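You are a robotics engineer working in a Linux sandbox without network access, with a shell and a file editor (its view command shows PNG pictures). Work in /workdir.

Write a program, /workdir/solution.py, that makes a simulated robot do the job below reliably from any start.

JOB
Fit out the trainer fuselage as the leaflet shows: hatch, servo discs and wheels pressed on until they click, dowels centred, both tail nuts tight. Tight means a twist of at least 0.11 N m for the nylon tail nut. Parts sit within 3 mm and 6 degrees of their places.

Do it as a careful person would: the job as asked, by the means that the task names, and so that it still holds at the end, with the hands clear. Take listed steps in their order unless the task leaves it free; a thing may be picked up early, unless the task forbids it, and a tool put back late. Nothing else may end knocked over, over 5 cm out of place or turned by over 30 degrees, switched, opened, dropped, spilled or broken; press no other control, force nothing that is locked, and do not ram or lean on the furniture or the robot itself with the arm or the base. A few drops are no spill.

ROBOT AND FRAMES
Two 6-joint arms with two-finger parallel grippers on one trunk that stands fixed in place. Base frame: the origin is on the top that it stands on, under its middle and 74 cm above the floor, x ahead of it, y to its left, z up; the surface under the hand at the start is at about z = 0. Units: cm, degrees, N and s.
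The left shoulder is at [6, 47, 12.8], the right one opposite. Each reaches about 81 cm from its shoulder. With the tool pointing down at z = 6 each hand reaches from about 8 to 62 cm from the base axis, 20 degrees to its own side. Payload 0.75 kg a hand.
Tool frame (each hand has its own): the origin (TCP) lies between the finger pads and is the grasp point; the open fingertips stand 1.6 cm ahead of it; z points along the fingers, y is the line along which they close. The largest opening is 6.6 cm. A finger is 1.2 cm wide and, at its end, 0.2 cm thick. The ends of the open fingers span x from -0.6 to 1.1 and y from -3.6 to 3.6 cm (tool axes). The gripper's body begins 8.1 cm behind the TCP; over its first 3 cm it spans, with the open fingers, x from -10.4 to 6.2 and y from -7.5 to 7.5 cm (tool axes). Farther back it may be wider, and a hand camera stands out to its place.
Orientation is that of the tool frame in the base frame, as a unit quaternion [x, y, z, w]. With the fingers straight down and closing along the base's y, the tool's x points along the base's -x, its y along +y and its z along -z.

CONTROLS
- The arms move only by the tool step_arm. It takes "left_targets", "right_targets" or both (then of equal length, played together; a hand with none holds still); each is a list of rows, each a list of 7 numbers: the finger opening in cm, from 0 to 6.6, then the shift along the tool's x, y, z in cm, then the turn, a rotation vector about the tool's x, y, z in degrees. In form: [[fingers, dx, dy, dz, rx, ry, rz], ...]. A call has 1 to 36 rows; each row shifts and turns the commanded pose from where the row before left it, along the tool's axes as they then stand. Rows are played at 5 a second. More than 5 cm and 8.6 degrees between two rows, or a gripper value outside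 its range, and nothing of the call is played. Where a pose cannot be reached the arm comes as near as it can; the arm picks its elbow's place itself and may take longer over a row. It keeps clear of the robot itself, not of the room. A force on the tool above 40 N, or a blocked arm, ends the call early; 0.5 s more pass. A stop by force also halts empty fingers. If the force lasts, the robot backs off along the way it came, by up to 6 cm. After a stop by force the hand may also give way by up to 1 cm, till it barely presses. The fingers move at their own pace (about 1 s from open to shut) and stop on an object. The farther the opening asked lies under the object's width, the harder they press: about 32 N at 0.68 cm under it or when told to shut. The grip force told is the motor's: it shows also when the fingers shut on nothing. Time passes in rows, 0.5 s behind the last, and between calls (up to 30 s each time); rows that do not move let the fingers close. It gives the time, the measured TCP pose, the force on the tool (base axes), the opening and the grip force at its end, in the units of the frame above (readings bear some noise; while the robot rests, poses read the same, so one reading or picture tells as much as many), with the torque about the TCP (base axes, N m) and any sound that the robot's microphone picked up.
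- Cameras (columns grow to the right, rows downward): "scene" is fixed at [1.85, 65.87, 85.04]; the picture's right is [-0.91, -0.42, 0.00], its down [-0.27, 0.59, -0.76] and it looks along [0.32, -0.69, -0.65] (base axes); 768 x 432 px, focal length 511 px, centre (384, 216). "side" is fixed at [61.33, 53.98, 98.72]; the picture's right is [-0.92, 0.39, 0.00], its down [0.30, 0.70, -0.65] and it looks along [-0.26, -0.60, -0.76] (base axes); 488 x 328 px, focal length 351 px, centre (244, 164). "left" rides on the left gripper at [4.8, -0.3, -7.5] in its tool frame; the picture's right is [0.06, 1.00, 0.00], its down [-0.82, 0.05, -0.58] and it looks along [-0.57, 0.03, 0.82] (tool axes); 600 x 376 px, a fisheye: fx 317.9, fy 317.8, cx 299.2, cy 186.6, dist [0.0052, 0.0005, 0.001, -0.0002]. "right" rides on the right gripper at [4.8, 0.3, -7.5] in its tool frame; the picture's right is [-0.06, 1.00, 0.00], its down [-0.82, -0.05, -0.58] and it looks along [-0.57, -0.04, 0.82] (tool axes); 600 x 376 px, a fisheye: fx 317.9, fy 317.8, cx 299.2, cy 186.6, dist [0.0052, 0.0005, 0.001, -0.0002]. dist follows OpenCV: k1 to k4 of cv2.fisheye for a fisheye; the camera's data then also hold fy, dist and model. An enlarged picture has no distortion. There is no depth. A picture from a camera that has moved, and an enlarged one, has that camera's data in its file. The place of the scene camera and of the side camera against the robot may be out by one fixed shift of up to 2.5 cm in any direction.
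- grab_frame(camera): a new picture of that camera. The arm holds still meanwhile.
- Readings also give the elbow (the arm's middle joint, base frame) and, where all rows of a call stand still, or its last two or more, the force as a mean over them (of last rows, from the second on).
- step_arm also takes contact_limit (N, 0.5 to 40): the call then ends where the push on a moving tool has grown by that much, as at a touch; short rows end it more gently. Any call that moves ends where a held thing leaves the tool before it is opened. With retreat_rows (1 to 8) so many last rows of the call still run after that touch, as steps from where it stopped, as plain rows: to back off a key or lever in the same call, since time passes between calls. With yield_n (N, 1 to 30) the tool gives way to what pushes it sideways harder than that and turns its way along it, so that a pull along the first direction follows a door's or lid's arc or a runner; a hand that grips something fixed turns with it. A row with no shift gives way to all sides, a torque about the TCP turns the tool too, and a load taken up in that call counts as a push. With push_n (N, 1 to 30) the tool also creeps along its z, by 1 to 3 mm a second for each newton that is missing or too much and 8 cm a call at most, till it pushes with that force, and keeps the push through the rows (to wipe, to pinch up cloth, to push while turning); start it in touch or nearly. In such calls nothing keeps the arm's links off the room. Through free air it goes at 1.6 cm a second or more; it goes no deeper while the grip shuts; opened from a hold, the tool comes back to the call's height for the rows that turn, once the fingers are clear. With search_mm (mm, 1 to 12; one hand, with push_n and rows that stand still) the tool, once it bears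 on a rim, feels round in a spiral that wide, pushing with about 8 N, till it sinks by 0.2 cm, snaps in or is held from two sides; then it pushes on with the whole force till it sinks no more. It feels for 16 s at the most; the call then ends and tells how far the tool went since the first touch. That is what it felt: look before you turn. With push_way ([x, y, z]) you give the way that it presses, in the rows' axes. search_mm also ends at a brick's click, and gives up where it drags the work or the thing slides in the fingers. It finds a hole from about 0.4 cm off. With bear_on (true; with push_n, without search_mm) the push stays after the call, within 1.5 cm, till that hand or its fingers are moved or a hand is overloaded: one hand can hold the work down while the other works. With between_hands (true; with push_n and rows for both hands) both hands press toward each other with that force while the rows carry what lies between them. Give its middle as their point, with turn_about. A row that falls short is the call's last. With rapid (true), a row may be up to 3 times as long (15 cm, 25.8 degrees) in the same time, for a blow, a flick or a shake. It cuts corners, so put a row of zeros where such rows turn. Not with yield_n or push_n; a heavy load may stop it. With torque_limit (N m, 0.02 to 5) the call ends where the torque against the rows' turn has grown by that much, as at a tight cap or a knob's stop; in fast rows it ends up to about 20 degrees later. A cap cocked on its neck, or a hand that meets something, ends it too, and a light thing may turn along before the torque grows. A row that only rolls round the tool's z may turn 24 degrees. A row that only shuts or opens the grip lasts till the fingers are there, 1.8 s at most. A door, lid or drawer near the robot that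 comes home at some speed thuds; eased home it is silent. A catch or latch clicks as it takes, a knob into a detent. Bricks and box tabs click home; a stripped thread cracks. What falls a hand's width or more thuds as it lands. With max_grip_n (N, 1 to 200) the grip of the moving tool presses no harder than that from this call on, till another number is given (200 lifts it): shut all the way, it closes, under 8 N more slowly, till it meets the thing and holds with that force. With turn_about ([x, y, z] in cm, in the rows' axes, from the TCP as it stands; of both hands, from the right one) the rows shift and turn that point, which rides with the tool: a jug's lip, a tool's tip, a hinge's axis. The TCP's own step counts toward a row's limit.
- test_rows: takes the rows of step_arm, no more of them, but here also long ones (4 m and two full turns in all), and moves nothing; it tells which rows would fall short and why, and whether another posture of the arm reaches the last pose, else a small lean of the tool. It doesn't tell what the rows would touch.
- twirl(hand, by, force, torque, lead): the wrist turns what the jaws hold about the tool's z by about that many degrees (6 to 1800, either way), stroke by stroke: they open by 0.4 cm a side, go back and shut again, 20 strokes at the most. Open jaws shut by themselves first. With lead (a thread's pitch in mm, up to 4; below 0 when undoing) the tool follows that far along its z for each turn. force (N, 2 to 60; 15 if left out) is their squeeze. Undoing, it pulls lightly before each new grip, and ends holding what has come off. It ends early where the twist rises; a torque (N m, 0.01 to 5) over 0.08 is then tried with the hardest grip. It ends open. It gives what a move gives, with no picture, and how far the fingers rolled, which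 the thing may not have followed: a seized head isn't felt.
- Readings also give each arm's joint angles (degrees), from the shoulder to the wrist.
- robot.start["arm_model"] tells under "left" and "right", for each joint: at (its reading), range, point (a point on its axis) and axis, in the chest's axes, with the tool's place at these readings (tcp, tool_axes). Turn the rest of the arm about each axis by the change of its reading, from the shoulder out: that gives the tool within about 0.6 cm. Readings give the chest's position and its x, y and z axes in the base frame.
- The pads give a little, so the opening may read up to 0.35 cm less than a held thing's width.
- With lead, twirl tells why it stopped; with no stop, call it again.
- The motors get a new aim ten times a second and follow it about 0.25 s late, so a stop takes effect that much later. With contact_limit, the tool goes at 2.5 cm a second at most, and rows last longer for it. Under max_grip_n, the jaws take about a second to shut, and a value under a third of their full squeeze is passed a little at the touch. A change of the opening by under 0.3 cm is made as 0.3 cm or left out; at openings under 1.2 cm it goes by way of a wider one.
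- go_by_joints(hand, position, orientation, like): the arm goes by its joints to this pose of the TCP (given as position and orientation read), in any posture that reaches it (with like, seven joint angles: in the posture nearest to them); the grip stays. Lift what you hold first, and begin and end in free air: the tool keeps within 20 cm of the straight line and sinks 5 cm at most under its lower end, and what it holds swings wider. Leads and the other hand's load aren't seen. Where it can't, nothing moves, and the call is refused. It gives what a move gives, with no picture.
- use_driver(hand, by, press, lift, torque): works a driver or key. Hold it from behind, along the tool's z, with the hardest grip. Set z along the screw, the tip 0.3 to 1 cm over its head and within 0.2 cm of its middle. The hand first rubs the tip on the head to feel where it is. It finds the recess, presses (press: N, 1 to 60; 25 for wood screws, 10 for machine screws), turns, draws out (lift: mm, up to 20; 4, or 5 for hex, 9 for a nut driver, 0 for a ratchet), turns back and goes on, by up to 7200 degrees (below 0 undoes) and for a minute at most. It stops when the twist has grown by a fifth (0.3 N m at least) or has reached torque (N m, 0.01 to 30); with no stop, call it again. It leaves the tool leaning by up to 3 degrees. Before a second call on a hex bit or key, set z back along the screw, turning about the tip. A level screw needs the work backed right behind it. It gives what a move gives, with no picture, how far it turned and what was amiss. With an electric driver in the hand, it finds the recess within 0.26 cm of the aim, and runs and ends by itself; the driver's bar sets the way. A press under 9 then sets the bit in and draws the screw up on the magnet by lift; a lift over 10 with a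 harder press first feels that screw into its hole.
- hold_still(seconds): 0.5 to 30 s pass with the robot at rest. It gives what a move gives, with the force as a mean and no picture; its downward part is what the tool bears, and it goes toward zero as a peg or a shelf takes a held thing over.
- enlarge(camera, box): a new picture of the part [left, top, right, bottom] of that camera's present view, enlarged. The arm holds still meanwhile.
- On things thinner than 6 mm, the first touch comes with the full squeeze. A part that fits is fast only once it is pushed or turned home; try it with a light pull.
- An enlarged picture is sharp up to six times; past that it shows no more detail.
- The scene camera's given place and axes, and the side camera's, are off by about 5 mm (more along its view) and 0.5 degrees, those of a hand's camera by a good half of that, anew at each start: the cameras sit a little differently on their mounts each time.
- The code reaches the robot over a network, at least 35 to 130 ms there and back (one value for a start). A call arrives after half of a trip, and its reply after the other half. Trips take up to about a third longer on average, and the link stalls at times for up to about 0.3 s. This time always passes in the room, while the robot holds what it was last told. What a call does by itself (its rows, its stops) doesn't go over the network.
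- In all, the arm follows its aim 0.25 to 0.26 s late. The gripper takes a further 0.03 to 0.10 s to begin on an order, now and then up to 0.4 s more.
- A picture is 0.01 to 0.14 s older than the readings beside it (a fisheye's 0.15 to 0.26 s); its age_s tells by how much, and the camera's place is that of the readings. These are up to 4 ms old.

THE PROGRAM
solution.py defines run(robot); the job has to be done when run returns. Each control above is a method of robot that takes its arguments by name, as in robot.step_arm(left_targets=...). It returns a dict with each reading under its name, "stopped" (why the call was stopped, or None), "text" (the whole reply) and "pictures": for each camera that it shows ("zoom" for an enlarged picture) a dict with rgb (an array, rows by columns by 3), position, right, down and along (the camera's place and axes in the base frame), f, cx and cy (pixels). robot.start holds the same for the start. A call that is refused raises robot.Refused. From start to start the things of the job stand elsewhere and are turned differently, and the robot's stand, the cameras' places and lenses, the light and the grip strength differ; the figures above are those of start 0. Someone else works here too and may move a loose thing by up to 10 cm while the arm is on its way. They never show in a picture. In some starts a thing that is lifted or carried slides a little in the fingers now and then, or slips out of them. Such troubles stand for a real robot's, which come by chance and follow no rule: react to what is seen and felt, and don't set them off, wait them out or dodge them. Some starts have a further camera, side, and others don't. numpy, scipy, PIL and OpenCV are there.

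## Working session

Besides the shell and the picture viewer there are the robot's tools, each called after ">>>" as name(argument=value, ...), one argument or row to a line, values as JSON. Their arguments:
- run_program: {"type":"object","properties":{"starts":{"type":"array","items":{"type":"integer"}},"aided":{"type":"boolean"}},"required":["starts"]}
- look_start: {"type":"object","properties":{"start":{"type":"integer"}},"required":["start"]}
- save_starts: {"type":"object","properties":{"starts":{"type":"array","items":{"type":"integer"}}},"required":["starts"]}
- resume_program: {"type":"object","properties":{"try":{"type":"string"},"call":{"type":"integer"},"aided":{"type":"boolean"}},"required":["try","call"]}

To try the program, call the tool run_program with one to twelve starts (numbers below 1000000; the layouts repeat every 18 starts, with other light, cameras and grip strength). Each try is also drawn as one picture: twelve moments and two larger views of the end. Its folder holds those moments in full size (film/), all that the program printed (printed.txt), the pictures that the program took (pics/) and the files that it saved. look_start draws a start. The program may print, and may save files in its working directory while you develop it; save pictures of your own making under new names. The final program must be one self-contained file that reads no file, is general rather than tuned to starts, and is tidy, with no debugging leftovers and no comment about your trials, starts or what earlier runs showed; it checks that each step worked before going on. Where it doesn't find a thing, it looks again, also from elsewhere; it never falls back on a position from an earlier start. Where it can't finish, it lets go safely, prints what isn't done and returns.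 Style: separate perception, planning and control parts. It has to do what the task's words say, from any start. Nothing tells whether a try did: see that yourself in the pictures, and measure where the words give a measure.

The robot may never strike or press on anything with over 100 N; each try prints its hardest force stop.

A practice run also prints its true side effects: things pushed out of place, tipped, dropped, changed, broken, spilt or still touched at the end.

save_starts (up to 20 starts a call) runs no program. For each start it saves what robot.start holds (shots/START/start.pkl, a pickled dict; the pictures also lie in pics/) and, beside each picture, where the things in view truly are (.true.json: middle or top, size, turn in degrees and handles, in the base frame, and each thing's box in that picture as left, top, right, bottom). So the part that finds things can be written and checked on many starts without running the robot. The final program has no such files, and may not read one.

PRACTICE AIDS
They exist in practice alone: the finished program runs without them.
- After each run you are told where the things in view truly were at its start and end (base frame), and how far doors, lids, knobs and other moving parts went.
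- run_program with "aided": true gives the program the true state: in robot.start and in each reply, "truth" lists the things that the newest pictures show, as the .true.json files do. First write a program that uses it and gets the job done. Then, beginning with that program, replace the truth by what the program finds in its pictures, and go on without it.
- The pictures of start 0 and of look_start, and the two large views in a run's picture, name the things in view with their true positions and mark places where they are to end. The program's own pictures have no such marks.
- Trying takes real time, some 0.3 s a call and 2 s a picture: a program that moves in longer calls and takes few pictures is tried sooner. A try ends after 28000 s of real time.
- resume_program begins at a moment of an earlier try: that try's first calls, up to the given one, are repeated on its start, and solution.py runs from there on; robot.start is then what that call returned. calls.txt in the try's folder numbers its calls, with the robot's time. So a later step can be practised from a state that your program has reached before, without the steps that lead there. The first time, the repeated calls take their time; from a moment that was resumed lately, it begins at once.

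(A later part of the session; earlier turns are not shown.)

>>> run_program(
  starts=[84,85,86,87,88,89,90,91,92,93,94,95],
)

```text
start 84: the program ran to its end; ended at 1559 s after 791 calls; force stops 1, the hardest at 46 N; side effects: none; picture: runs/048_start84/film.png
truly, at the start (base frame, cm): fuel tank middle [34.3, 29.8, 1.9], turned -101.0 degrees; receiver pack middle [25.4, -14.2, 1.4], turned -89.0 degrees; radio receiver middle [33.0, -16.0, 0.9], turned -74.0 degrees; tray servo middle [24.6, -19.6, 2.1], turned -100.0 degrees; tray servo middle [26.1, -25.7, 2.1], turned -68.0 degrees; tray servo middle [35.2, -40.7, 2.1], turned -55.0 degrees; wing dowel middle [30.1, 2.4, 1.9], turned -77.0 degrees; wing dowel middle [30.8, -0.7, 1.9], turned -77.0 degrees; tailplane middle [45.8, -49.9, 2.1], turned -93.0 degrees; tail fin middle [55.1, 26.9, 5.6], turned -91.0 degrees; tank hatch middle [17.1, 4.7, 1.1], turned -92.0 degrees; servo disc middle [34.5, -22.5, 0.5], turned -88.0 degrees; servo disc middle [33.5, -27.1, 0.5], turned -90.0 degrees; servo disc middle [26.6, -31.9, 0.5], turned -77.0 degrees; nylon tail nut middle [24.0, -38.5, 0.6], turned -99.0 degrees; nylon tail nut middle [21.8, -48.3, 0.6], turned -80.0 degrees
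truly, at the end (base frame, cm): fuel tank middle [44.0, 6.3, 10.1], turned -90.0 degrees; receiver pack middle [44.0, -3.5, 11.0], turned -90.0 degrees; radio receiver middle [44.0, -8.5, 11.5], turned -90.0 degrees; tray servo middle [44.0, -13.0, 10.9], turned -90.0 degrees; tray servo middle [44.0, -17.4, 10.9], turned -90.0 degrees; tray servo middle [44.0, -21.8, 10.9], turned -90.0 degrees; wing dowel middle [44.0, -0.9, 12.0], turned -90.0 degrees; wing dowel middle [44.1, -25.1, 12.0], turned -90.0 degrees; tailplane middle [44.1, -42.6, 13.6], turned -90.0 degrees; tail fin middle [43.9, -43.0, 19.5], turned -89.0 degrees; tank hatch middle [44.0, 6.3, 13.7], turned -90.0 degrees; servo disc middle [43.0, -21.8, 13.1], turned -71.0 degrees; servo disc middle [43.0, -17.4, 13.1], turned -78.0 degrees; servo disc middle [43.0, -13.0, 13.1], turned 74.0 degrees; nylon tail nut middle [40.7, -42.8, 14.8], turned -51.0 degrees; nylon tail nut middle [47.3, -42.8, 14.8], turned -75.0 degrees
Trouble with the tank: the fingers missed it.
Trouble with the tank: stopped (left hand): the force on the tool passed its limit at 46 N (the readings are from after the stop); the commanded pose is now the measured one.
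Trouble with the right wheel: out of reach.
Trouble with the right wheel: the fingers missed it.
Stopped at the right wheel: it was not found. Not done: right wheel, left wheel.

start 85: the program ran to its end; ended at 1765 s after 850 calls; force stops 0; side effects: none; picture: runs/048_start85/film.png
truly, at the start (base frame, cm): fuel tank middle [29.0, 31.2, 1.9], turned -95.0 degrees; receiver pack middle [20.7, -8.5, 1.4], turned -95.0 degrees; radio receiver middle [28.3, -7.8, 0.9], turned -73.0 degrees; tray servo middle [22.7, -14.8, 2.1], turned -85.0 degrees; tray servo middle [17.2, -24.2, 2.1], turned -90.0 degrees; tray servo middle [14.2, -17.3, 2.1], turned -93.0 degrees; wing dowel middle [26.7, 5.4, 1.9], turned -110.0 degrees; wing dowel middle [25.6, 2.4, 1.9], turned -110.0 degrees; tailplane middle [41.3, -49.9, 2.1], turned -122.0 degrees; tail fin middle [55.0, 29.5, 5.6], turned -86.0 degrees; tank hatch middle [12.7, 7.7, 1.1], turned -103.0 degrees; servo disc middle [29.9, -16.5, 0.5], turned -80.0 degrees; servo disc middle [26.1, -23.1, 0.5], turned -64.0 degrees; servo disc middle [28.9, -30.7, 0.5], turned -83.0 degrees; nylon tail nut middle [23.8, -36.3, 0.6], turned -73.0 degrees; nylon tail nut middle [15.2, -27.8, 0.6], turned -71.0 degrees
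truly, at the end (base frame, cm): fuel tank middle [39.0, 11.4, 10.1], turned -90.0 degrees; receiver pack middle [39.0, 1.5, 11.0], turned -90.0 degrees; radio receiver middle [39.0, -3.5, 11.5], turned -90.0 degrees; tray servo middle [39.0, -12.4, 10.9], turned -90.0 degrees; tray servo middle [39.0, -16.8, 10.9], turned -90.0 degrees; tray servo middle [39.0, -8.0, 10.9], turned -90.0 degrees; wing dowel middle [39.1, -20.1, 12.0], turned -90.0 degrees; wing dowel middle [39.0, 4.1, 12.0], turned -90.0 degrees; tailplane middle [39.0, -37.5, 13.6], turned -89.0 degrees; tail fin middle [38.9, -38.0, 19.5], turned -90.0 degrees; tank hatch middle [39.0, 11.3, 13.7], turned -90.0 degrees; servo disc middle [38.0, -16.8, 13.1], turned -50.0 degrees; servo disc middle [38.0, -8.0, 13.1], turned -169.0 degrees; servo disc middle [38.0, -12.4, 13.1], turned 113.0 degrees; nylon tail nut middle [35.7, -37.8, 14.8], turned -11.0 degrees; nylon tail nut middle [42.3, -37.8, 14.8], turned -108.0 degrees
Trouble with the receiver: out of reach.
Trouble with the right wheel: out of reach.
Trouble with the right wheel: out of reach.
Trouble with the right wheel: it is not where it was.
Stopped at the left wheel: no grip reaches both the part and its place. Not done: left wheel.

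start 86: the program ran to its end; ended at 1853 s after 959 calls; force stops 2, the hardest at 59 N; side effects: none; picture: runs/048_start86/film.png
truly, at the start (base frame, cm): fuel tank middle [36.5, 34.2, 1.9], turned -117.0 degrees; receiver pack middle [23.9, -8.7, 1.4], turned -74.0 degrees; radio receiver middle [32.0, -7.2, 0.9], turned -115.0 degrees; tray servo middle [22.9, -17.7, 2.1], turned -87.0 degrees; tray servo middle [33.1, -32.2, 2.1], turned -101.0 degrees; tray servo middle [23.2, -24.7, 2.1], turned -50.0 degrees; wing dowel middle [31.7, 3.0, 1.9], turned -77.0 degrees; wing dowel middle [32.4, -0.1, 1.9], turned -77.0 degrees; tailplane middle [45.3, -51.6, 2.1], turned -105.0 degrees; tail fin middle [55.9, 26.0, 5.6], turned -83.0 degrees; tank hatch middle [14.0, 7.6, 1.1], turned -97.0 degrees; servo disc middle [32.9, -15.0, 0.5], turned -74.0 degrees; servo disc middle [32.3, -22.0, 0.5], turned -74.0 degrees; servo disc middle [34.1, -27.3, 0.5], turned -91.0 degrees; nylon tail nut middle [32.7, -41.8, 0.6], turned -62.0 degrees; nylon tail nut middle [18.4, -33.0, 0.6], turned -62.0 degrees
truly, at the end (base frame, cm): fuel tank middle [44.0, 11.4, 10.1], turned -90.0 degrees; receiver pack middle [44.0, 1.5, 11.0], turned -90.0 degrees; radio receiver middle [44.0, -3.5, 11.5], turned -90.0 degrees; tray servo middle [44.0, -8.0, 10.9], turned -90.0 degrees; tray servo middle [44.0, -12.4, 10.9], turned -90.0 degrees; tray servo middle [44.0, -16.8, 10.9], turned -90.0 degrees; wing dowel middle [44.0, -20.1, 12.0], turned -90.0 degrees; wing dowel middle [44.2, 4.1, 12.0], turned -90.0 degrees; tailplane middle [44.0, -37.5, 13.6], turned -90.0 degrees; tail fin middle [43.9, -38.0, 19.5], turned -90.0 degrees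; tank hatch middle [44.0, 11.3, 13.7], turned -90.0 degrees; servo disc middle [43.0, -16.8, 13.1], turned -77.0 degrees; servo disc middle [43.0, -12.4, 13.1], turned -44.0 degrees; servo disc middle [43.0, -8.0, 13.1], turned -61.0 degrees; nylon tail nut middle [40.7, -37.8, 14.8], turned 94.0 degrees; nylon tail nut middle [47.3, -37.8, 14.8], turned -159.0 degrees
Trouble with the battery pack: it is not where it was.
Trouble with the battery pack: out of reach.
Trouble with the battery pack: the fingers missed it.
Trouble with the front dowel: out of reach.
Trouble with the left wheel: out of reach.
Trouble with the left wheel: stopped (left hand): the force on the tool passed its limit at 44 N (the readings are from after the stop); the commanded pose is now the measured one.
Done: all parts are fitted and both tail nuts are tight.

start 87: the program ran to its end; ended at 2856 s after 1572 calls; force stops 0; side effects: none; picture: runs/048_start87/film.png
truly, at the start (base frame, cm): fuel tank middle [30.1, 28.6, 1.9], turned -99.0 degrees; receiver pack middle [21.4, -13.8, 1.4], turned -76.0 degrees; radio receiver middle [32.5, -11.8, 0.9], turned -65.0 degrees; tray servo middle [22.1, -18.9, 2.1], turned -85.0 degrees; tray servo middle [19.5, -24.8, 2.1], turned -81.0 degrees; tray servo middle [35.4, -38.1, 2.1], turned -113.0 degrees; wing dowel middle [30.5, 2.4, 1.9], turned -111.0 degrees; wing dowel middle [29.4, -0.5, 1.9], turned -111.0 degrees; tailplane middle [46.6, -52.1, 2.1], turned -60.0 degrees; tail fin middle [61.0, 23.9, 5.6], turned -84.0 degrees; tank hatch middle [24.9, 14.0, 1.1], turned -83.0 degrees; servo disc middle [31.8, -20.7, 0.5], turned -103.0 degrees; servo disc middle [32.6, -27.1, 0.5], turned -97.0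 degrees; servo disc middle [25.7, -32.2, 0.5], turned -86.0 degrees; nylon tail nut middle [28.6, -36.5, 0.6], turned -80.0 degrees; nylon tail nut middle [25.4, -42.0, 0.6], turned -93.0 degrees
truly, at the end (base frame, cm): fuel tank middle [43.9, 6.2, 10.1], turned -90.0 degrees; receiver pack middle [44.0, -3.5, 11.0], turned -90.0 degrees; radio receiver middle [44.0, -8.5, 11.5], turned -90.0 degrees; tray servo middle [44.0, -17.4, 10.9], turned -90.0 degrees; tray servo middle [44.0, -13.0, 10.9], turned -90.0 degrees; tray servo middle [44.0, -21.7, 10.9], turned -90.0 degrees; wing dowel middle [44.1, -25.1, 12.0], turned -90.0 degrees; wing dowel middle [43.9, -0.9, 12.0], turned -90.0 degrees; tailplane middle [44.0, -42.5, 13.6], turned -90.0 degrees; tail fin middle [43.9, -43.0, 19.5], turned -89.0 degrees; tank hatch middle [44.0, 6.3, 13.7], turned -90.0 degrees; servo disc middle [43.0, -13.0, 13.1], turned 78.0 degrees; servo disc middle [43.0, -17.4, 13.1], turned -67.0 degrees; servo disc middle [43.0, -21.7, 13.1], turned 65.0 degrees; nylon tail nut middle [47.3, -42.8, 14.8], turned 144.0 degrees; nylon tail nut middle [40.7, -42.8, 14.8], turned 69.0 degrees
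Trouble with the tank: out of reach.
Trouble with the tank: it does not go in.
Trouble with the tank: out of reach.
Trouble with the tank: it does not go in.
Trouble with the tank: out of reach.
Trouble with the tank: it does not go in.
Trouble with the battery pack: out of reach.
Trouble with the tailplane: it slipped out of the fingers.
Trouble with the fin: out of reach.
Trouble with the right wheel: out of reach.
Trouble with the right wheel: out of reach.
Trouble with the right wheel: out of reach.
Trouble with the right wheel: it is not where it was.
Trouble with the right wheel: it is not where it was.
Stopped at the left wheel: no grip reaches both the part and its place. Not done: left wheel.

start 88: the program ran to its end; ended at 1525 s after 816 calls; force stops 1, the hardest at 50 N; side effects: none; picture: runs/048_start88/film.png
truly, at the start (base frame, cm): fuel tank middle [30.4, 32.7, 1.9], turned -98.0 degrees; receiver pack middle [16.0, -9.1, 1.4], turned -81.0 degrees; radio receiver middle [27.9, -11.2, 0.9], turned -88.0 degrees; tray servo middle [21.6, -15.5, 2.1], turned -91.0 degrees; tray servo middle [13.1, -18.1, 2.1], turned -71.0 degrees; tray servo middle [17.8, -25.4, 2.1], turned -86.0 degrees; wing dowel middle [21.5, 3.3, 1.9], turned -120.0 degrees; wing dowel middle [19.9, 0.6, 1.9], turned -120.0 degrees; tailplane middle [46.0, -47.1, 2.1], turned -79.0 degrees; tail fin middle [47.7, 30.5, 5.6], turned -69.0 degrees; tank hatch middle [23.6, 16.2, 1.1], turned -86.0 degrees; servo disc middle [28.7, -6.9, 0.5], turned -90.0 degrees; servo disc middle [23.4, -19.8, 0.5], turned -102.0 degrees; servo disc middle [26.9, -27.4, 0.5], turned -103.0 degrees; nylon tail nut middle [28.5, -37.2, 0.6], turned -68.0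 degrees; nylon tail nut middle [23.1, -37.2, 0.6], turned -125.0 degrees
truly, at the end (base frame, cm): fuel tank middle [38.9, 11.2, 10.1], turned -90.0 degrees; receiver pack middle [39.0, 1.6, 11.0], turned -90.0 degrees; radio receiver middle [39.0, -3.5, 11.5], turned -90.0 degrees; tray servo middle [39.0, -12.4, 10.9], turned -90.0 degrees; tray servo middle [39.0, -8.0, 10.9], turned -90.0 degrees; tray servo middle [39.0, -16.8, 10.9], turned -90.0 degrees; wing dowel middle [39.0, 4.1, 12.0], turned -90.0 degrees; wing dowel middle [39.0, -20.1, 12.0], turned 90.0 degrees; tailplane middle [39.0, -37.5, 13.6], turned -90.0 degrees; tail fin middle [38.9, -38.0, 19.5], turned -89.0 degrees; tank hatch middle [39.0, 11.3, 13.7], turned -90.0 degrees; servo disc middle [38.0, -16.8, 13.1], turned -59.0 degrees; servo disc middle [38.0, -12.4, 13.1], turned -102.0 degrees; servo disc middle [38.0, -8.0, 13.1], turned -103.0 degrees; nylon tail nut middle [42.3, -37.8, 14.8], turned 103.0 degrees; nylon tail nut middle [35.7, -37.8, 14.8], turned -18.0 degrees
Trouble with the fin: stopped (left hand): the force on the tool passed its limit at 50 N (the readings are from after the stop); the commanded pose is now the measured one.
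Trouble with the fin: the fingers missed it.
Done: all parts are fitted and both tail nuts are tight.

start 89: the program ran to its end; ended at 1544 s after 827 calls; force stops 0; side effects: none; picture: runs/048_start89/film.png
truly, at the start (base frame, cm): fuel tank middle [35.6, 25.6, 1.9], turned -85.0 degrees; receiver pack middle [24.8, -15.0, 1.4], turned -83.0 degrees; radio receiver middle [33.8, -9.0, 0.9], turned -91.0 degrees; tray servo middle [23.5, -21.4, 2.1], turned -90.0 degrees; tray servo middle [26.2, -26.1, 2.1], turned -67.0 degrees; tray servo middle [15.4, -23.9, 2.1], turned -75.0 degrees; wing dowel middle [26.5, -0.7, 1.9], turned -96.0 degrees; wing dowel middle [26.1, -3.8, 1.9], turned -96.0 degrees; tailplane middle [46.4, -51.3, 2.1], turned -111.0 degrees; tail fin middle [57.8, 21.6, 5.6], turned -69.0 degrees; tank hatch middle [22.6, 12.3, 1.1], turned -89.0 degrees; servo disc middle [34.8, -19.8, 0.5], turned -92.0 degrees; servo disc middle [34.2, -25.3, 0.5], turned -114.0 degrees; servo disc middle [24.4, -31.1, 0.5], turned -106.0 degrees; nylon tail nut middle [30.2, -46.5, 0.6], turned -70.0 degrees; nylon tail nut middle [24.6, -37.9, 0.6], turned -91.0 degrees
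truly, at the end (base frame, cm): fuel tank middle [44.0, 6.4, 10.1], turned -90.0 degrees; receiver pack middle [44.0, -3.5, 11.0], turned -90.0 degrees; radio receiver middle [44.0, -8.5, 11.5], turned -90.0 degrees; tray servo middle [44.0, -13.0, 10.9], turned -90.0 degrees; tray servo middle [44.0, -21.8, 10.9], turned -90.0 degrees; tray servo middle [44.0, -17.4, 10.9], turned -90.0 degrees; wing dowel middle [44.1, -25.1, 12.0], turned -90.0 degrees; wing dowel middle [44.0, -0.9, 12.0], turned -90.0 degrees; tailplane middle [44.1, -42.6, 13.6], turned -90.0 degrees; tail fin middle [43.9, -43.0, 19.5], turned -89.0 degrees; tank hatch middle [44.0, 6.3, 13.7], turned -90.0 degrees; servo disc middle [43.0, -21.8, 13.1], turned -79.0 degrees; servo disc middle [43.0, -17.4, 13.1], turned -114.0 degrees; servo disc middle [43.0, -13.0, 13.1], turned -15.0 degrees; nylon tail nut middle [40.7, -42.8, 14.8], turned -35.0 degrees; nylon tail nut middle [47.3, -42.8, 14.8], turned -160.0 degrees
Trouble with the hatch: the fingers missed it.
Trouble with the fin: out of reach.
Trouble with the fin: the fingers missed it.
Trouble with the fin: the fingers missed it.
Trouble with the fin: the fingers missed it.
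Trouble with the fin: it is not where it was.
Done: all parts are fitted and both tail nuts are tight.

start 90: the program ran to its end; ended at 1580 s after 809 calls; force stops 0; side effects: none; picture: runs/048_start90/film.png
truly, at the start (base frame, cm): fuel tank middle [38.7, 19.0, 1.9], turned -83.0 degrees; receiver pack middle [27.3, -24.6, 1.4], turned -107.0 degrees; radio receiver middle [31.6, -19.0, 0.9], turned -101.0 degrees; tray servo middle [21.3, -30.7, 2.1], turned -113.0 degrees; tray servo middle [24.6, -38.7, 2.1], turned -91.0 degrees; tray servo middle [32.5, -47.5, 2.1], turned -87.0 degrees; wing dowel middle [29.9, -6.2, 1.9], turned -95.0 degrees; wing dowel middle [29.7, -9.4, 1.9], turned -95.0 degrees; tailplane middle [25.3, -65.3, 2.1], turned -100.0 degrees; tail fin middle [61.1, 17.4, 5.6], turned -122.0 degrees; tank hatch middle [30.8, 5.5, 1.1], turned -84.0 degrees; servo disc middle [29.3, -33.5, 0.5], turned -83.0 degrees; servo disc middle [34.6, -33.6, 0.5], turned -89.0 degrees; servo disc middle [30.9, -39.3, 0.5], turned -101.0 degrees; nylon tail nut middle [33.6, -54.9, 0.6], turned -63.0 degrees; nylon tail nut middle [19.2, -47.1, 0.6], turned -58.0 degrees
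truly, at the end (base frame, cm): fuel tank middle [43.9, -3.6, 10.2], turned -89.0 degrees; receiver pack middle [44.0, -13.5, 11.0], turned -90.0 degrees; radio receiver middle [44.0, -18.4, 11.5], turned -90.0 degrees; tray servo middle [44.0, -23.0, 10.9], turned -90.0 degrees; tray servo middle [44.0, -27.4, 10.9], turned -90.0 degrees; tray servo middle [44.0, -31.8, 10.9], turned -90.0 degrees; wing dowel middle [43.9, -10.9, 12.0], turned -90.0 degrees; wing dowel middle [44.2, -35.1, 12.0], turned -90.0 degrees; tailplane middle [44.1, -52.5, 13.6], turned -90.0 degrees; tail fin middle [43.9, -52.9, 19.5], turned -90.0 degrees; tank hatch middle [44.0, -3.7, 13.7], turned -90.0 degrees; servo disc middle [43.0, -27.4, 13.1], turned -38.0 degrees; servo disc middle [43.0, -31.8, 13.1], turned 121.0 degrees; servo disc middle [43.0, -23.0, 13.1], turned 110.0 degrees; nylon tail nut middle [40.7, -52.8, 14.8], turned -127.0 degrees; main wheel middle [34.3, -7.0, 4.0], turned -90.0 degrees
Trouble with the tank: out of reach.
Trouble with the left wheel: out of reach.
Done: all parts are fitted and both tail nuts are tight.

start 91: the program ran to its end; ended at 1772 s after 905 calls; force stops 3, the hardest at 54 N; side effects: none; picture: runs/048_start91/film.png
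truly, at the start (base frame, cm): fuel tank middle [25.5, 26.7, 1.9], turned -122.0 degrees; receiver pack middle [18.5, -21.0, 1.4], turned -85.0 degrees; radio receiver middle [25.7, -14.0, 0.9], turned -60.0 degrees; tray servo middle [17.4, -25.6, 2.1], turned -89.0 degrees; tray servo middle [17.3, -31.3, 2.1], turned -109.0 degrees; tray servo middle [32.3, -46.6, 2.1], turned -75.0 degrees; wing dowel middle [26.5, -3.7, 1.9], turned -77.0 degrees; wing dowel middle [27.2, -6.8, 1.9], turned -77.0 degrees; tailplane middle [24.1, -63.5, 2.1], turned -84.0 degrees; tail fin middle [57.0, 17.5, 5.6], turned -86.0 degrees; tank hatch middle [22.3, 12.1, 1.1], turned -99.0 degrees; servo disc middle [23.7, -25.6, 0.5], turned -88.0 degrees; servo disc middle [28.6, -30.9, 0.5], turned -103.0 degrees; servo disc middle [28.3, -36.8, 0.5], turned -122.0 degrees; nylon tail nut middle [20.4, -42.1, 0.6], turned -71.0 degrees; nylon tail nut middle [17.9, -53.1, 0.6], turned -68.0 degrees
truly, at the end (base frame, cm): fuel tank middle [39.0, 1.3, 10.1], turned -90.0 degrees; receiver pack middle [39.0, -8.6, 11.0], turned -90.0 degrees; radio receiver middle [39.0, -13.5, 11.5], turned -90.0 degrees; tray servo middle [39.0, -18.0, 10.9], turned -90.0 degrees; tray servo middle [39.0, -22.4, 10.9], turned -90.0 degrees; tray servo middle [39.0, -26.8, 10.9], turned -90.0 degrees; wing dowel middle [39.0, -30.1, 12.0], turned -90.0 degrees; wing dowel middle [39.0, -5.9, 12.0], turned -90.0 degrees; tailplane middle [38.9, -47.6, 13.6], turned -90.0 degrees; tail fin middle [38.9, -48.0, 19.5], turned -89.0 degrees; tank hatch middle [39.0, 1.2, 13.7], turned -90.0 degrees; servo disc middle [38.0, -18.0, 13.1], turned -90.0 degrees; servo disc middle [38.0, -22.4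, 13.1], turned -74.0 degrees; servo disc middle [38.0, -26.8, 13.1], turned -107.0 degrees; nylon tail nut middle [35.7, -47.8, 14.8], turned -25.0 degrees; nylon tail nut middle [42.3, -47.8, 14.8], turned -29.0 degrees
Trouble with the tank: out of reach.
Trouble with the tank: it is not where it was.
Trouble with the tank: stopped (left hand): the force on the tool passed its limit at 42 N (the readings are from after the stop); the commanded pose is now the measured one.
Trouble with the tank: stopped (left hand): the arm was blocked; the commanded pose is now the measured one.
Trouble with the tank: stopped (left hand): the force on the tool passed its limit at 44 N (the readings are from after the stop); the commanded pose is now the measured one.
Trouble with the tank: out of reach.
Trouble with the tank: stopped (left hand): the force on the tool passed its limit at 54 N (the readings are from after the stop); the commanded pose is now the measured one.
Trouble with the tank: out of reach.
Trouble with the fin: the fingers missed it.
Trouble with the left wheel: out of reach.
Done: all parts are fitted and both tail nuts are tight.

start 92: the program ran to its end; ended at 1504 s after 803 calls; force stops 0; side effects: none; picture: runs/048_start92/film.png
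truly, at the start (base frame, cm): fuel tank middle [33.4, 33.2, 1.9], turned -94.0 degrees; receiver pack middle [21.8, -8.0, 1.4], turned -72.0 degrees; radio receiver middle [29.2, -11.6, 0.9], turned -88.0 degrees; tray servo middle [21.1, -15.1, 2.1], turned -91.0 degrees; tray servo middle [26.7, -32.4, 2.1], turned -85.0 degrees; tray servo middle [21.8, -19.6, 2.1], turned -68.0 degrees; wing dowel middle [24.8, 5.2, 1.9], turned -111.0 degrees; wing dowel middle [23.6, 2.2, 1.9], turned -111.0 degrees; tailplane middle [33.6, -52.2, 2.1], turned -93.0 degrees; tail fin middle [49.5, 24.4, 5.6], turned -80.0 degrees; tank hatch middle [19.3, 16.2, 1.1], turned -106.0 degrees; servo disc middle [30.0, -16.5, 0.5], turned -72.0 degrees; servo disc middle [29.3, -20.9, 0.5], turned -91.0 degrees; servo disc middle [33.7, -31.0, 0.5], turned -97.0 degrees; nylon tail nut middle [15.6, -21.7, 0.6], turned -109.0 degrees; nylon tail nut middle [12.3, -26.0, 0.6], turned -55.0 degrees
truly, at the end (base frame, cm): fuel tank middle [39.1, 11.2, 10.1], turned -90.0 degrees; receiver pack middle [39.0, 1.5, 11.0], turned -90.0 degrees; radio receiver middle [39.0, -3.5, 11.5], turned -90.0 degrees; tray servo middle [39.0, -8.0, 10.9], turned -90.0 degrees; tray servo middle [39.0, -16.8, 10.9], turned -90.0 degrees; tray servo middle [39.0, -12.4, 10.9], turned -90.0 degrees; wing dowel middle [38.9, 4.1, 12.0], turned -90.0 degrees; wing dowel middle [39.0, -20.1, 12.0], turned -90.0 degrees; tailplane middle [39.0, -37.5, 13.6], turned -90.0 degrees; tail fin middle [38.9, -38.0, 19.5], turned -89.0 degrees; tank hatch middle [39.0, 11.2, 13.7], turned -90.0 degrees; servo disc middle [38.0, -8.0, 13.1], turned -58.0 degrees; servo disc middle [38.0, -12.4, 13.1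], turned -77.0 degrees; servo disc middle [38.0, -16.8, 13.1], turned -68.0 degrees; nylon tail nut middle [35.7, -37.8, 14.8], turned -4.0 degrees; nylon tail nut middle [42.3, -37.8, 14.8], turned -159.0 degrees
Trouble with the servo disc 3: it is not where it was.
Trouble with the tailplane: it slipped out of the fingers.
Trouble with the fin: the fingers missed it.
Trouble with the right tail nut: no free route.
Trouble with the left wheel: out of reach.
Done: all parts are fitted and both tail nuts are tight.

start 93: the program ran to its end; ended at 1593 s after 796 calls; force stops 1, the hardest at 40 N; side effects: none; picture: runs/048_start93/film.png
truly, at the start (base frame, cm): fuel tank middle [21.5, 33.7, 1.9], turned -82.0 degrees; receiver pack middle [22.3, -8.5, 1.4], turned -89.0 degrees; radio receiver middle [29.1, -11.8, 0.9], turned -85.0 degrees; tray servo middle [15.3, -11.1, 2.1], turned -92.0 degrees; tray servo middle [19.1, -23.2, 2.1], turned -103.0 degrees; tray servo middle [21.7, -18.5, 2.1], turned -90.0 degrees; wing dowel middle [22.6, 2.3, 1.9], turned -86.0 degrees; wing dowel middle [22.9, -0.9, 1.9], turned -86.0 degrees; tailplane middle [46.7, -48.4, 2.1], turned -86.0 degrees; tail fin middle [38.2, 37.1, 5.6], turned -56.0 degrees; tank hatch middle [27.6, 16.2, 1.1], turned -91.0 degrees; servo disc middle [21.9, -13.0, 0.5], turned -96.0 degrees; servo disc middle [28.9, -17.7, 0.5], turned -86.0 degrees; servo disc middle [28.6, -29.7, 0.5], turned -107.0 degrees; nylon tail nut middle [8.7, -23.3, 0.6], turned -93.0 degrees; nylon tail nut middle [14.5, -37.9, 0.6], turned -118.0 degrees
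truly, at the end (base frame, cm): fuel tank middle [39.1, 11.4, 10.1], turned -90.0 degrees; receiver pack middle [39.0, 1.5, 11.0], turned -90.0 degrees; radio receiver middle [39.0, -3.5, 11.5], turned -90.0 degrees; tray servo middle [39.0, -8.0, 10.9], turned -90.0 degrees; tray servo middle [39.0, -16.8, 10.9], turned -90.0 degrees; tray servo middle [39.0, -12.4, 10.9], turned -90.0 degrees; wing dowel middle [39.0, -20.1, 12.0], turned -90.0 degrees; wing dowel middle [38.8, 4.1, 12.0], turned -90.0 degrees; tailplane middle [39.0, -37.6, 13.6], turned -90.0 degrees; tail fin middle [38.9, -38.0, 19.5], turned -90.0 degrees; tank hatch middle [39.0, 11.3, 13.7], turned -90.0 degrees; servo disc middle [38.0, -8.0, 13.1], turned -124.0 degrees; servo disc middle [38.0, -16.8, 13.1], turned -88.0 degrees; servo disc middle [38.0, -12.4, 13.1], turned -107.0 degrees; nylon tail nut middle [35.7, -37.8, 14.8], turned 14.0 degrees; nylon tail nut middle [42.3, -37.8, 14.8], turned 124.0 degrees
Trouble with the tank: stopped (left hand): the force on the tool passed its limit at 40 N (the readings are from after the stop); the commanded pose is now the measured one.
Trouble with the tank: it is not where it was.
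Trouble with the front dowel: the fingers missed it.
Trouble with the left wheel: out of reach.
Trouble with the left wheel: out of reach.
Done: all parts are fitted and both tail nuts are tight.

start 94: the program ran to its end; ended at 1593 s after 797 calls; force stops 0; side effects: none; picture: runs/048_start94/film.png
truly, at the start (base frame, cm): fuel tank middle [36.5, 19.7, 1.9], turned -116.0 degrees; receiver pack middle [26.5, -25.9, 1.4], turned -78.0 degrees; radio receiver middle [33.8, -26.2, 0.9], turned -117.0 degrees; tray servo middle [20.3, -30.7, 2.1], turned -92.0 degrees; tray servo middle [24.5, -38.1, 2.1], turned -82.0 degrees; tray servo middle [25.4, -44.4, 2.1], turned -77.0 degrees; wing dowel middle [32.8, -11.0, 1.9], turned -94.0 degrees; wing dowel middle [32.5, -14.2, 1.9], turned -94.0 degrees; tailplane middle [26.7, -62.8, 2.1], turned -97.0 degrees; tail fin middle [61.1, 8.6, 5.6], turned -111.0 degrees; tank hatch middle [19.9, -6.6, 1.1], turned -95.0 degrees; servo disc middle [34.2, -32.0, 0.5], turned -74.0 degrees; servo disc middle [28.3, -30.9, 0.5], turned -93.0 degrees; servo disc middle [34.3, -42.5, 0.5], turned -113.0 degrees; nylon tail nut middle [33.9, -52.0, 0.6], turned -122.0 degrees; nylon tail nut middle [25.7, -54.9, 0.6], turned -96.0 degrees
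truly, at the end (base frame, cm): fuel tank middle [43.9, -3.6, 10.1], turned -90.0 degrees; receiver pack middle [44.0, -13.5, 11.0], turned -90.0 degrees; radio receiver middle [44.0, -18.5, 11.5], turned -90.0 degrees; tray servo middle [44.0, -23.0, 10.9], turned -90.0 degrees; tray servo middle [44.0, -27.4, 10.9], turned -90.0 degrees; tray servo middle [44.0, -31.8, 10.9], turned -90.0 degrees; wing dowel middle [44.1, -35.1, 12.0], turned -90.0 degrees; wing dowel middle [44.0, -10.9, 12.0], turned -90.0 degrees; tailplane middle [44.0, -52.6, 13.6], turned -90.0 degrees; tail fin middle [43.9, -53.0, 19.5], turned -90.0 degrees; tank hatch middle [44.0, -3.8, 13.7], turned -90.0 degrees; servo disc middle [43.0, -31.8, 13.1], turned 135.0 degrees; servo disc middle [43.0, -23.0, 13.1], turned -79.0 degrees; servo disc middle [43.0, -27.4, 13.1], turned 99.0 degrees; nylon tail nut middle [40.7, -52.8, 14.8], turned -25.0 degrees; nylon tail nut middle [47.3, -52.8, 14.8], turned -24.0 degrees
Trouble with the fin: out of reach.
Trouble with the left wheel: out of reach.
Trouble with the left wheel: it is not where it was.
Trouble with the left wheel: it is not where it was.
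Stopped at the left wheel: no grip reaches both the part and its place. Not done: left wheel.

start 95: the program ran to its end; ended at 1604 s after 901 calls; force stops 0; side effects: none; picture: runs/048_start95/film.png
truly, at the start (base frame, cm): fuel tank middle [33.4, 28.1, 1.9], turned -104.0 degrees; receiver pack middle [23.5, -14.4, 1.4], turned -74.0 degrees; radio receiver middle [32.0, -6.6, 0.9], turned -90.0 degrees; tray servo middle [26.2, -22.4, 2.1], turned -62.0 degrees; tray servo middle [25.2, -28.9, 2.1], turned -89.0 degrees; tray servo middle [34.9, -39.5, 2.1], turned -116.0 degrees; wing dowel middle [32.4, 0.5, 1.9], turned -90.0 degrees; wing dowel middle [32.5, -2.7, 1.9], turned -90.0 degrees; tailplane middle [28.6, -52.2, 2.1], turned -88.0 degrees; tail fin middle [57.8, 25.6, 5.6], turned -93.0 degrees; tank hatch middle [31.0, 12.9, 1.1], turned -103.0 degrees; servo disc middle [32.7, -19.7, 0.5], turned -78.0 degrees; servo disc middle [34.8, -24.4, 0.5], turned -100.0 degrees; servo disc middle [33.1, -34.3, 0.5], turned -89.0 degrees; nylon tail nut middle [18.8, -34.2, 0.6], turned -85.0 degrees; nylon tail nut middle [22.9, -37.5, 0.6], turned -80.0 degrees
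truly, at the end (base frame, cm): fuel tank middle [43.9, 6.2, 10.1], turned -90.0 degrees; receiver pack middle [44.0, -3.5, 11.0], turned -90.0 degrees; radio receiver middle [44.1, -8.5, 11.5], turned -90.0 degrees; tray servo middle [44.0, -17.4, 10.9], turned -90.0 degrees; tray servo middle [44.0, -13.0, 10.9], turned -90.0 degrees; tray servo middle [44.0, -21.8, 10.9], turned -90.0 degrees; wing dowel middle [44.1, -25.1, 12.0], turned -90.0 degrees; wing dowel middle [44.1, -0.9, 12.0], turned -90.0 degrees; tailplane middle [44.0, -42.7, 13.6], turned -90.0 degrees; tail fin middle [43.9, -43.0, 19.5], turned -90.0 degrees; tank hatch middle [44.0, 6.3, 13.7], turned -90.0 degrees; servo disc middle [43.0, -17.4, 13.1], turned 133.0 degrees; servo disc middle [43.0, -21.8, 13.1], turned -84.0 degrees; servo disc middle [43.0, -13.0, 13.1], turned -74.0 degrees; nylon tail nut middle [47.3, -42.8, 14.8], turned -122.0 degrees; nylon tail nut middle [40.7, -42.8, 14.8], turned 8.0 degrees
Trouble with the tank: out of reach.
Trouble with the tank: out of reach.
Trouble with the tank: out of reach.
Trouble with the tank: it is not where it was.
Trouble with the tank: out of reach.
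Trouble with the hatch: the fingers missed it.
Done: all parts are fitted and both tail nuts are tight.
```

```bash
cd /workdir && grep -n "like=" src/*.py v/src_044/*.py && diff v/src_044/60_hand.py src/60_hand.py; ls runs | tail -15; grep -n "go_by_joints" runs/048_start84/calls.txt | head -20
```

```text
src/60_hand.py:76:                   orientation=Rotation.from_matrix(goal[:3, :3]).as_quat().tolist(), like=np.insert(told, 2, 0).tolist())
v/src_044/60_hand.py:75:                   orientation=Rotation.from_matrix(goal[:3, :3]).as_quat().tolist(), like=self.reply[self.side + "_joint angles"])
73c73,74
<         self.aim, goal = joints, self.arm.tool(joints - self.lag(joints, self.ways))
---
>         self.aim, told = joints, joints - self.lag(joints, self.ways)
>         goal = self.arm.tool(told)
75c76
<                    orientation=Rotation.from_matrix(goal[:3, :3]).as_quat().tolist(), like=self.reply[self.side + "_joint angles"])
---
>                    orientation=Rotation.from_matrix(goal[:3, :3]).as_quat().tolist(), like=np.insert(told, 2, 0).tolist())
142,143c143,144
<         from the goal. `trust` is how much of the step's error is put down to the joints' lag; with none, the joints
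<         take up their places for the approach."""
---
>         from the goal. `trust` is how much of the step's error is put down to the joints' lag (less with the arm at full
>         stretch, where it is erratic); with none, the joints take up their places for the approach."""
155c156,157
<             self.bias = np.clip(self.bias + (trust or 0.7) * told * (self.joints - aim), -1.5, 1.5)
---
>             share = (trust or 0.7) * np.interp(aim[2] - self.arm.bend, (25, 35), (0.35, 1))
>             self.bias = np.clip(self.bias + share * told * (self.joints - aim), -1.5, 1.5)
047_start58
047_start72
047_start76
048_start84
048_start85
048_start86
048_start87
048_start88
048_start89
048_start90
048_start91
048_start92
048_start93
048_start94
048_start95
1:1 2.2 s go_by_joints
3:3 6.0 s go_by_joints
31:31 95.2 s go_by_joints
32:32 96.0 s go_by_joints
33:33 96.8 s go_by_joints
35:35 98.8 s go_by_joints
36:36 103.2 s go_by_joints
41:41 115.1 s go_by_joints
46:46 128.7 s go_by_joints
47:47 129.5 s go_by_joints
48:48 130.3 s go_by_joints
50:50 132.3 s go_by_joints
51:51 133.4 s go_by_joints
52:52 134.3 s go_by_joints
54:54 143.0 s go_by_joints
59:59 151.8 s go_by_joints
60:60 152.6 s go_by_joints
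61:61 153.4 s go_by_joints
63:63 155.4 s go_by_joints
64:64 156.2 s go_by_joints
```

```bash
cd /workdir && for s in 85 87 94; do echo == $s; grep -n -i -B2 -A2 "out of reach" runs/048_start$s/printed.txt | head -30; done; for r in 044 048; do echo $r; grep -c -i "out of reach" runs/${r}_start*/printed.txt; done
```

```text
== 85
1:Trouble with the receiver: out of reach.
2:Trouble with the right wheel: out of reach.
3:Trouble with the right wheel: out of reach.
4-Trouble with the right wheel: it is not where it was.
5-Stopped at the left wheel: no grip reaches both the part and its place. Not done: left wheel.
== 87
1:Trouble with the tank: out of reach.
2-Trouble with the tank: it does not go in.
3:Trouble with the tank: out of reach.
4-Trouble with the tank: it does not go in.
5:Trouble with the tank: out of reach.
6-Trouble with the tank: it does not go in.
7:Trouble with the battery pack: out of reach.
8-Trouble with the tailplane: it slipped out of the fingers.
9:Trouble with the fin: out of reach.
10:Trouble with the right wheel: out of reach.
11:Trouble with the right wheel: out of reach.
12:Trouble with the right wheel: out of reach.
13-Trouble with the right wheel: it is not where it was.
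14-Trouble with the right wheel: it is not where it was.
== 94
1:Trouble with the fin: out of reach.
2:Trouble with the left wheel: out of reach.
3-Trouble with the left wheel: it is not where it was.
4-Trouble with the left wheel: it is not where it was.
044
runs/044_start66/printed.txt:0
runs/044_start67/printed.txt:0
runs/044_start68/printed.txt:0
runs/044_start69/printed.txt:0
runs/044_start70/printed.txt:0
runs/044_start71/printed.txt:0
runs/044_start72/printed.txt:0
runs/044_start73/printed.txt:1
runs/044_start74/printed.txt:1
runs/044_start75/printed.txt:0
runs/044_start76/printed.txt:0
runs/044_start77/printed.txt:0
048
runs/048_start84/printed.txt:1
runs/048_start85/printed.txt:3
runs/048_start86/printed.txt:3
runs/048_start87/printed.txt:8
runs/048_start88/printed.txt:0
runs/048_start89/printed.txt:1
runs/048_start90/printed.txt:2
runs/048_start91/printed.txt:4
runs/048_start92/printed.txt:1
runs/048_start93/printed.txt:2
runs/048_start94/printed.txt:2
runs/048_start95/printed.txt:4
```

```bash
cd /workdir && sed -n 20,135p src/60_hand.py; grep -n "out of reach" src/*.py
```

```text
    def read(self, reply):
        self.reply, self.joints = reply, self.arm.solve(read_pose(reply, self.side))
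        self.opening = reply[self.side + "_gripper_width"]
        self.sounds += str(reply.get("heard") or "")
        if self.load and self.opening < self.span - min(0.8, 0.6 * self.span):
            self.release()
            raise Trouble("it slipped out of the fingers")
        if reply.get("stopped"):
            raise Stopped(reply["stopped"])

    def grasp(self, thing, grip):
        self.set_fingers(0)
        if abs(self.opening - grip.width + 0.15) > 0.4 or self.opening < 0.15:
            raise Trouble("the fingers missed it")
        self.load, self.hold, self.span, self.unseen = thing, grip.squared(inverse(self.tool) @ thing.pose), self.opening, 0

    def release(self):
        self.load.pose, self.load = self.tool @ self.hold, None

    @property
    def tool(self):
        return self.calibration.tool(self.side, self.joints)

    def balls(self, opening=None):
        fingers = hand_balls(self.opening if opening is None else opening)
        return np.vstack([fingers, moved_balls(self.hold, SKINS[self.load.kind])]) if self.load else fingers

    def lag(self, joints, ways):
        upper, fore, hand = np.sin(np.radians([joints[1] + self.arm.bend, joints[1] + joints[2], joints[1] + joints[2] + joints[4]]))
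        sag = np.array([0, 0.8 * upper + 0.65 * fore + 0.15 * hand, 0.52 * fore + 0.35 * hand, 0, 0.2 * hand, 0])
        return sag + self.bias - ways * np.array([0.34, 0.17 + 0.47 * abs(sag[1]), 0.45, 0.15, 0.15, 0.2])

    def order(self, control, command, **arguments):
        """Makes a call that leaves the robot with this commanded pose, unless it ends early."""
        try:
            reply = control(**arguments)
        except self.robot.Refused:
            raise OutOfReach
        short = "out of reach" in reply["text"]
        self.command = None if short or reply.get("stopped") else command
        self.read(reply)
        if short:
            raise OutOfReach

    def commanded(self):
        """The pose last commanded; after a move that ended early, the arm is told afresh to stay where it is."""
        if self.command is None:
            with contextlib.suppress(Stopped, OutOfReach):
                self.send(self.joints)
        return read_pose(self.reply, self.side) if self.command is None else self.command

    def send(self, joints):
        """Has the joints go straight to these readings, which is the most exact way to make a short move."""
        self.aim, told = joints, joints - self.lag(joints, self.ways)
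        goal = self.arm.tool(told)
        self.order(self.robot.go_by_joints, goal, hand=self.side, position=goal[:3, 3].tolist(),
                   orientation=Rotation.from_matrix(goal[:3, :3]).as_quat().tolist(), like=np.insert(told, 2, 0).tolist())

    def play(self, poses, **options):
        """Sends poses (as the robot reads them) in rows."""
        stops = [self.commanded()]
        for start, goal in zip(stops + poses, poses):
            count = int(max(np.linalg.norm(goal[:3, 3] - start[:3, 3]) / 4.8, angle_between(start, goal) / 8.3)) + 1
            stops += [blend(start, goal, n / count) for n in range(1, count + 1)]
        for first in range(0, len(stops) - 1, 36):
            some = stops[first:first + 37]
            steps = [inverse(start) @ goal for start, goal in zip(some, some[1:])]
            rows = [[float(v) for v in (self.fingers, *step[:3, 3], *np.degrees(turn_vector(step)))] for step in steps]
            self.order(self.robot.step_arm, some[-1], **{self.side + "_targets": rows}, **options)

    def turn_to(self, before, after):
        self.ways = np.where(np.abs(after - before) > 0.02, signs(after - before), self.ways)

    def follow(self, path, opening=None, **options):
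        """Has the joints themselves follow a path of readings and come to rest; the fingers may be set first."""
        here = self.commanded()
        poses, self.fingers = ([], self.fingers) if opening is None else ([here], opening)
        for before, after in zip(path, path[1:]):
            self.turn_to(before, after)
            poses.append(self.arm.tool(after - self.lag(after, self.ways)))
        self.aim = path[-1]
        self.play(poses + poses[-1:], **options)

    def travel(self, corners):
        """Goes by way of corners in joint space, slowly near both ends."""
        marks = np.r_[0, np.cumsum([self.arm.sweep(*pair) for pair in zip(corners, corners[1:])])]
        stops = [0.0]
        while stops[-1] < marks[-1]:
            stops.append(stops[-1] + min(3.6, 1.2 + 0.5 * stops[-1], 0.7 + 0.35 * (marks[-1] - stops[-1])))
        stops = np.array(stops) * marks[-1] / max(stops[-1], 1e-9)
        self.follow(np.array([np.interp(stops, marks, joint) for joint in np.transpose(corners)]).T)

    def line(self, start, goal, step):
        count = int(max(np.linalg.norm(goal[:3, 3] - start[:3, 3]), angle_between(start, goal) / 4) / step) + 1
        path = self.calibration.joints(self.side, np.array([blend(start, goal, n / count) for n in range(count + 1)]))
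        if np.isnan(path).any():
            raise OutOfReach
        return path

    def trace(self, poses, step=0.6):
        """Moves the tool through free air, in straight lines from pose to pose."""
        self.follow(np.vstack([self.line(start, goal, step)[bool(n):] for n, (start, goal) in enumerate(zip([self.tool, *poses], poses))]))

    def stroke(self, start, goal, step=0.4, **options):
        """Goes on from where the tool has homed in, perhaps into touch."""
        self.follow(self.line(start, goal, step), **options)

    def step(self, goal):
        """Goes on to a pose close to the one last aimed at."""
        joints = self.calibration.joints(self.side, goal)
        if np.isnan(joints).any():
            raise OutOfReach
        self.turn_to(self.aim, joints)
        self.send(joints)

    def miss(self, goal, point):
src/15_arm.py:55:        """Degrees left to the nearest joint limit, stretched elbow or straight wrist; below zero out of reach."""
src/54_plan.py:20:        super().__init__("out of reach")
src/60_hand.py:58:        short = "out of reach" in reply["text"]
```

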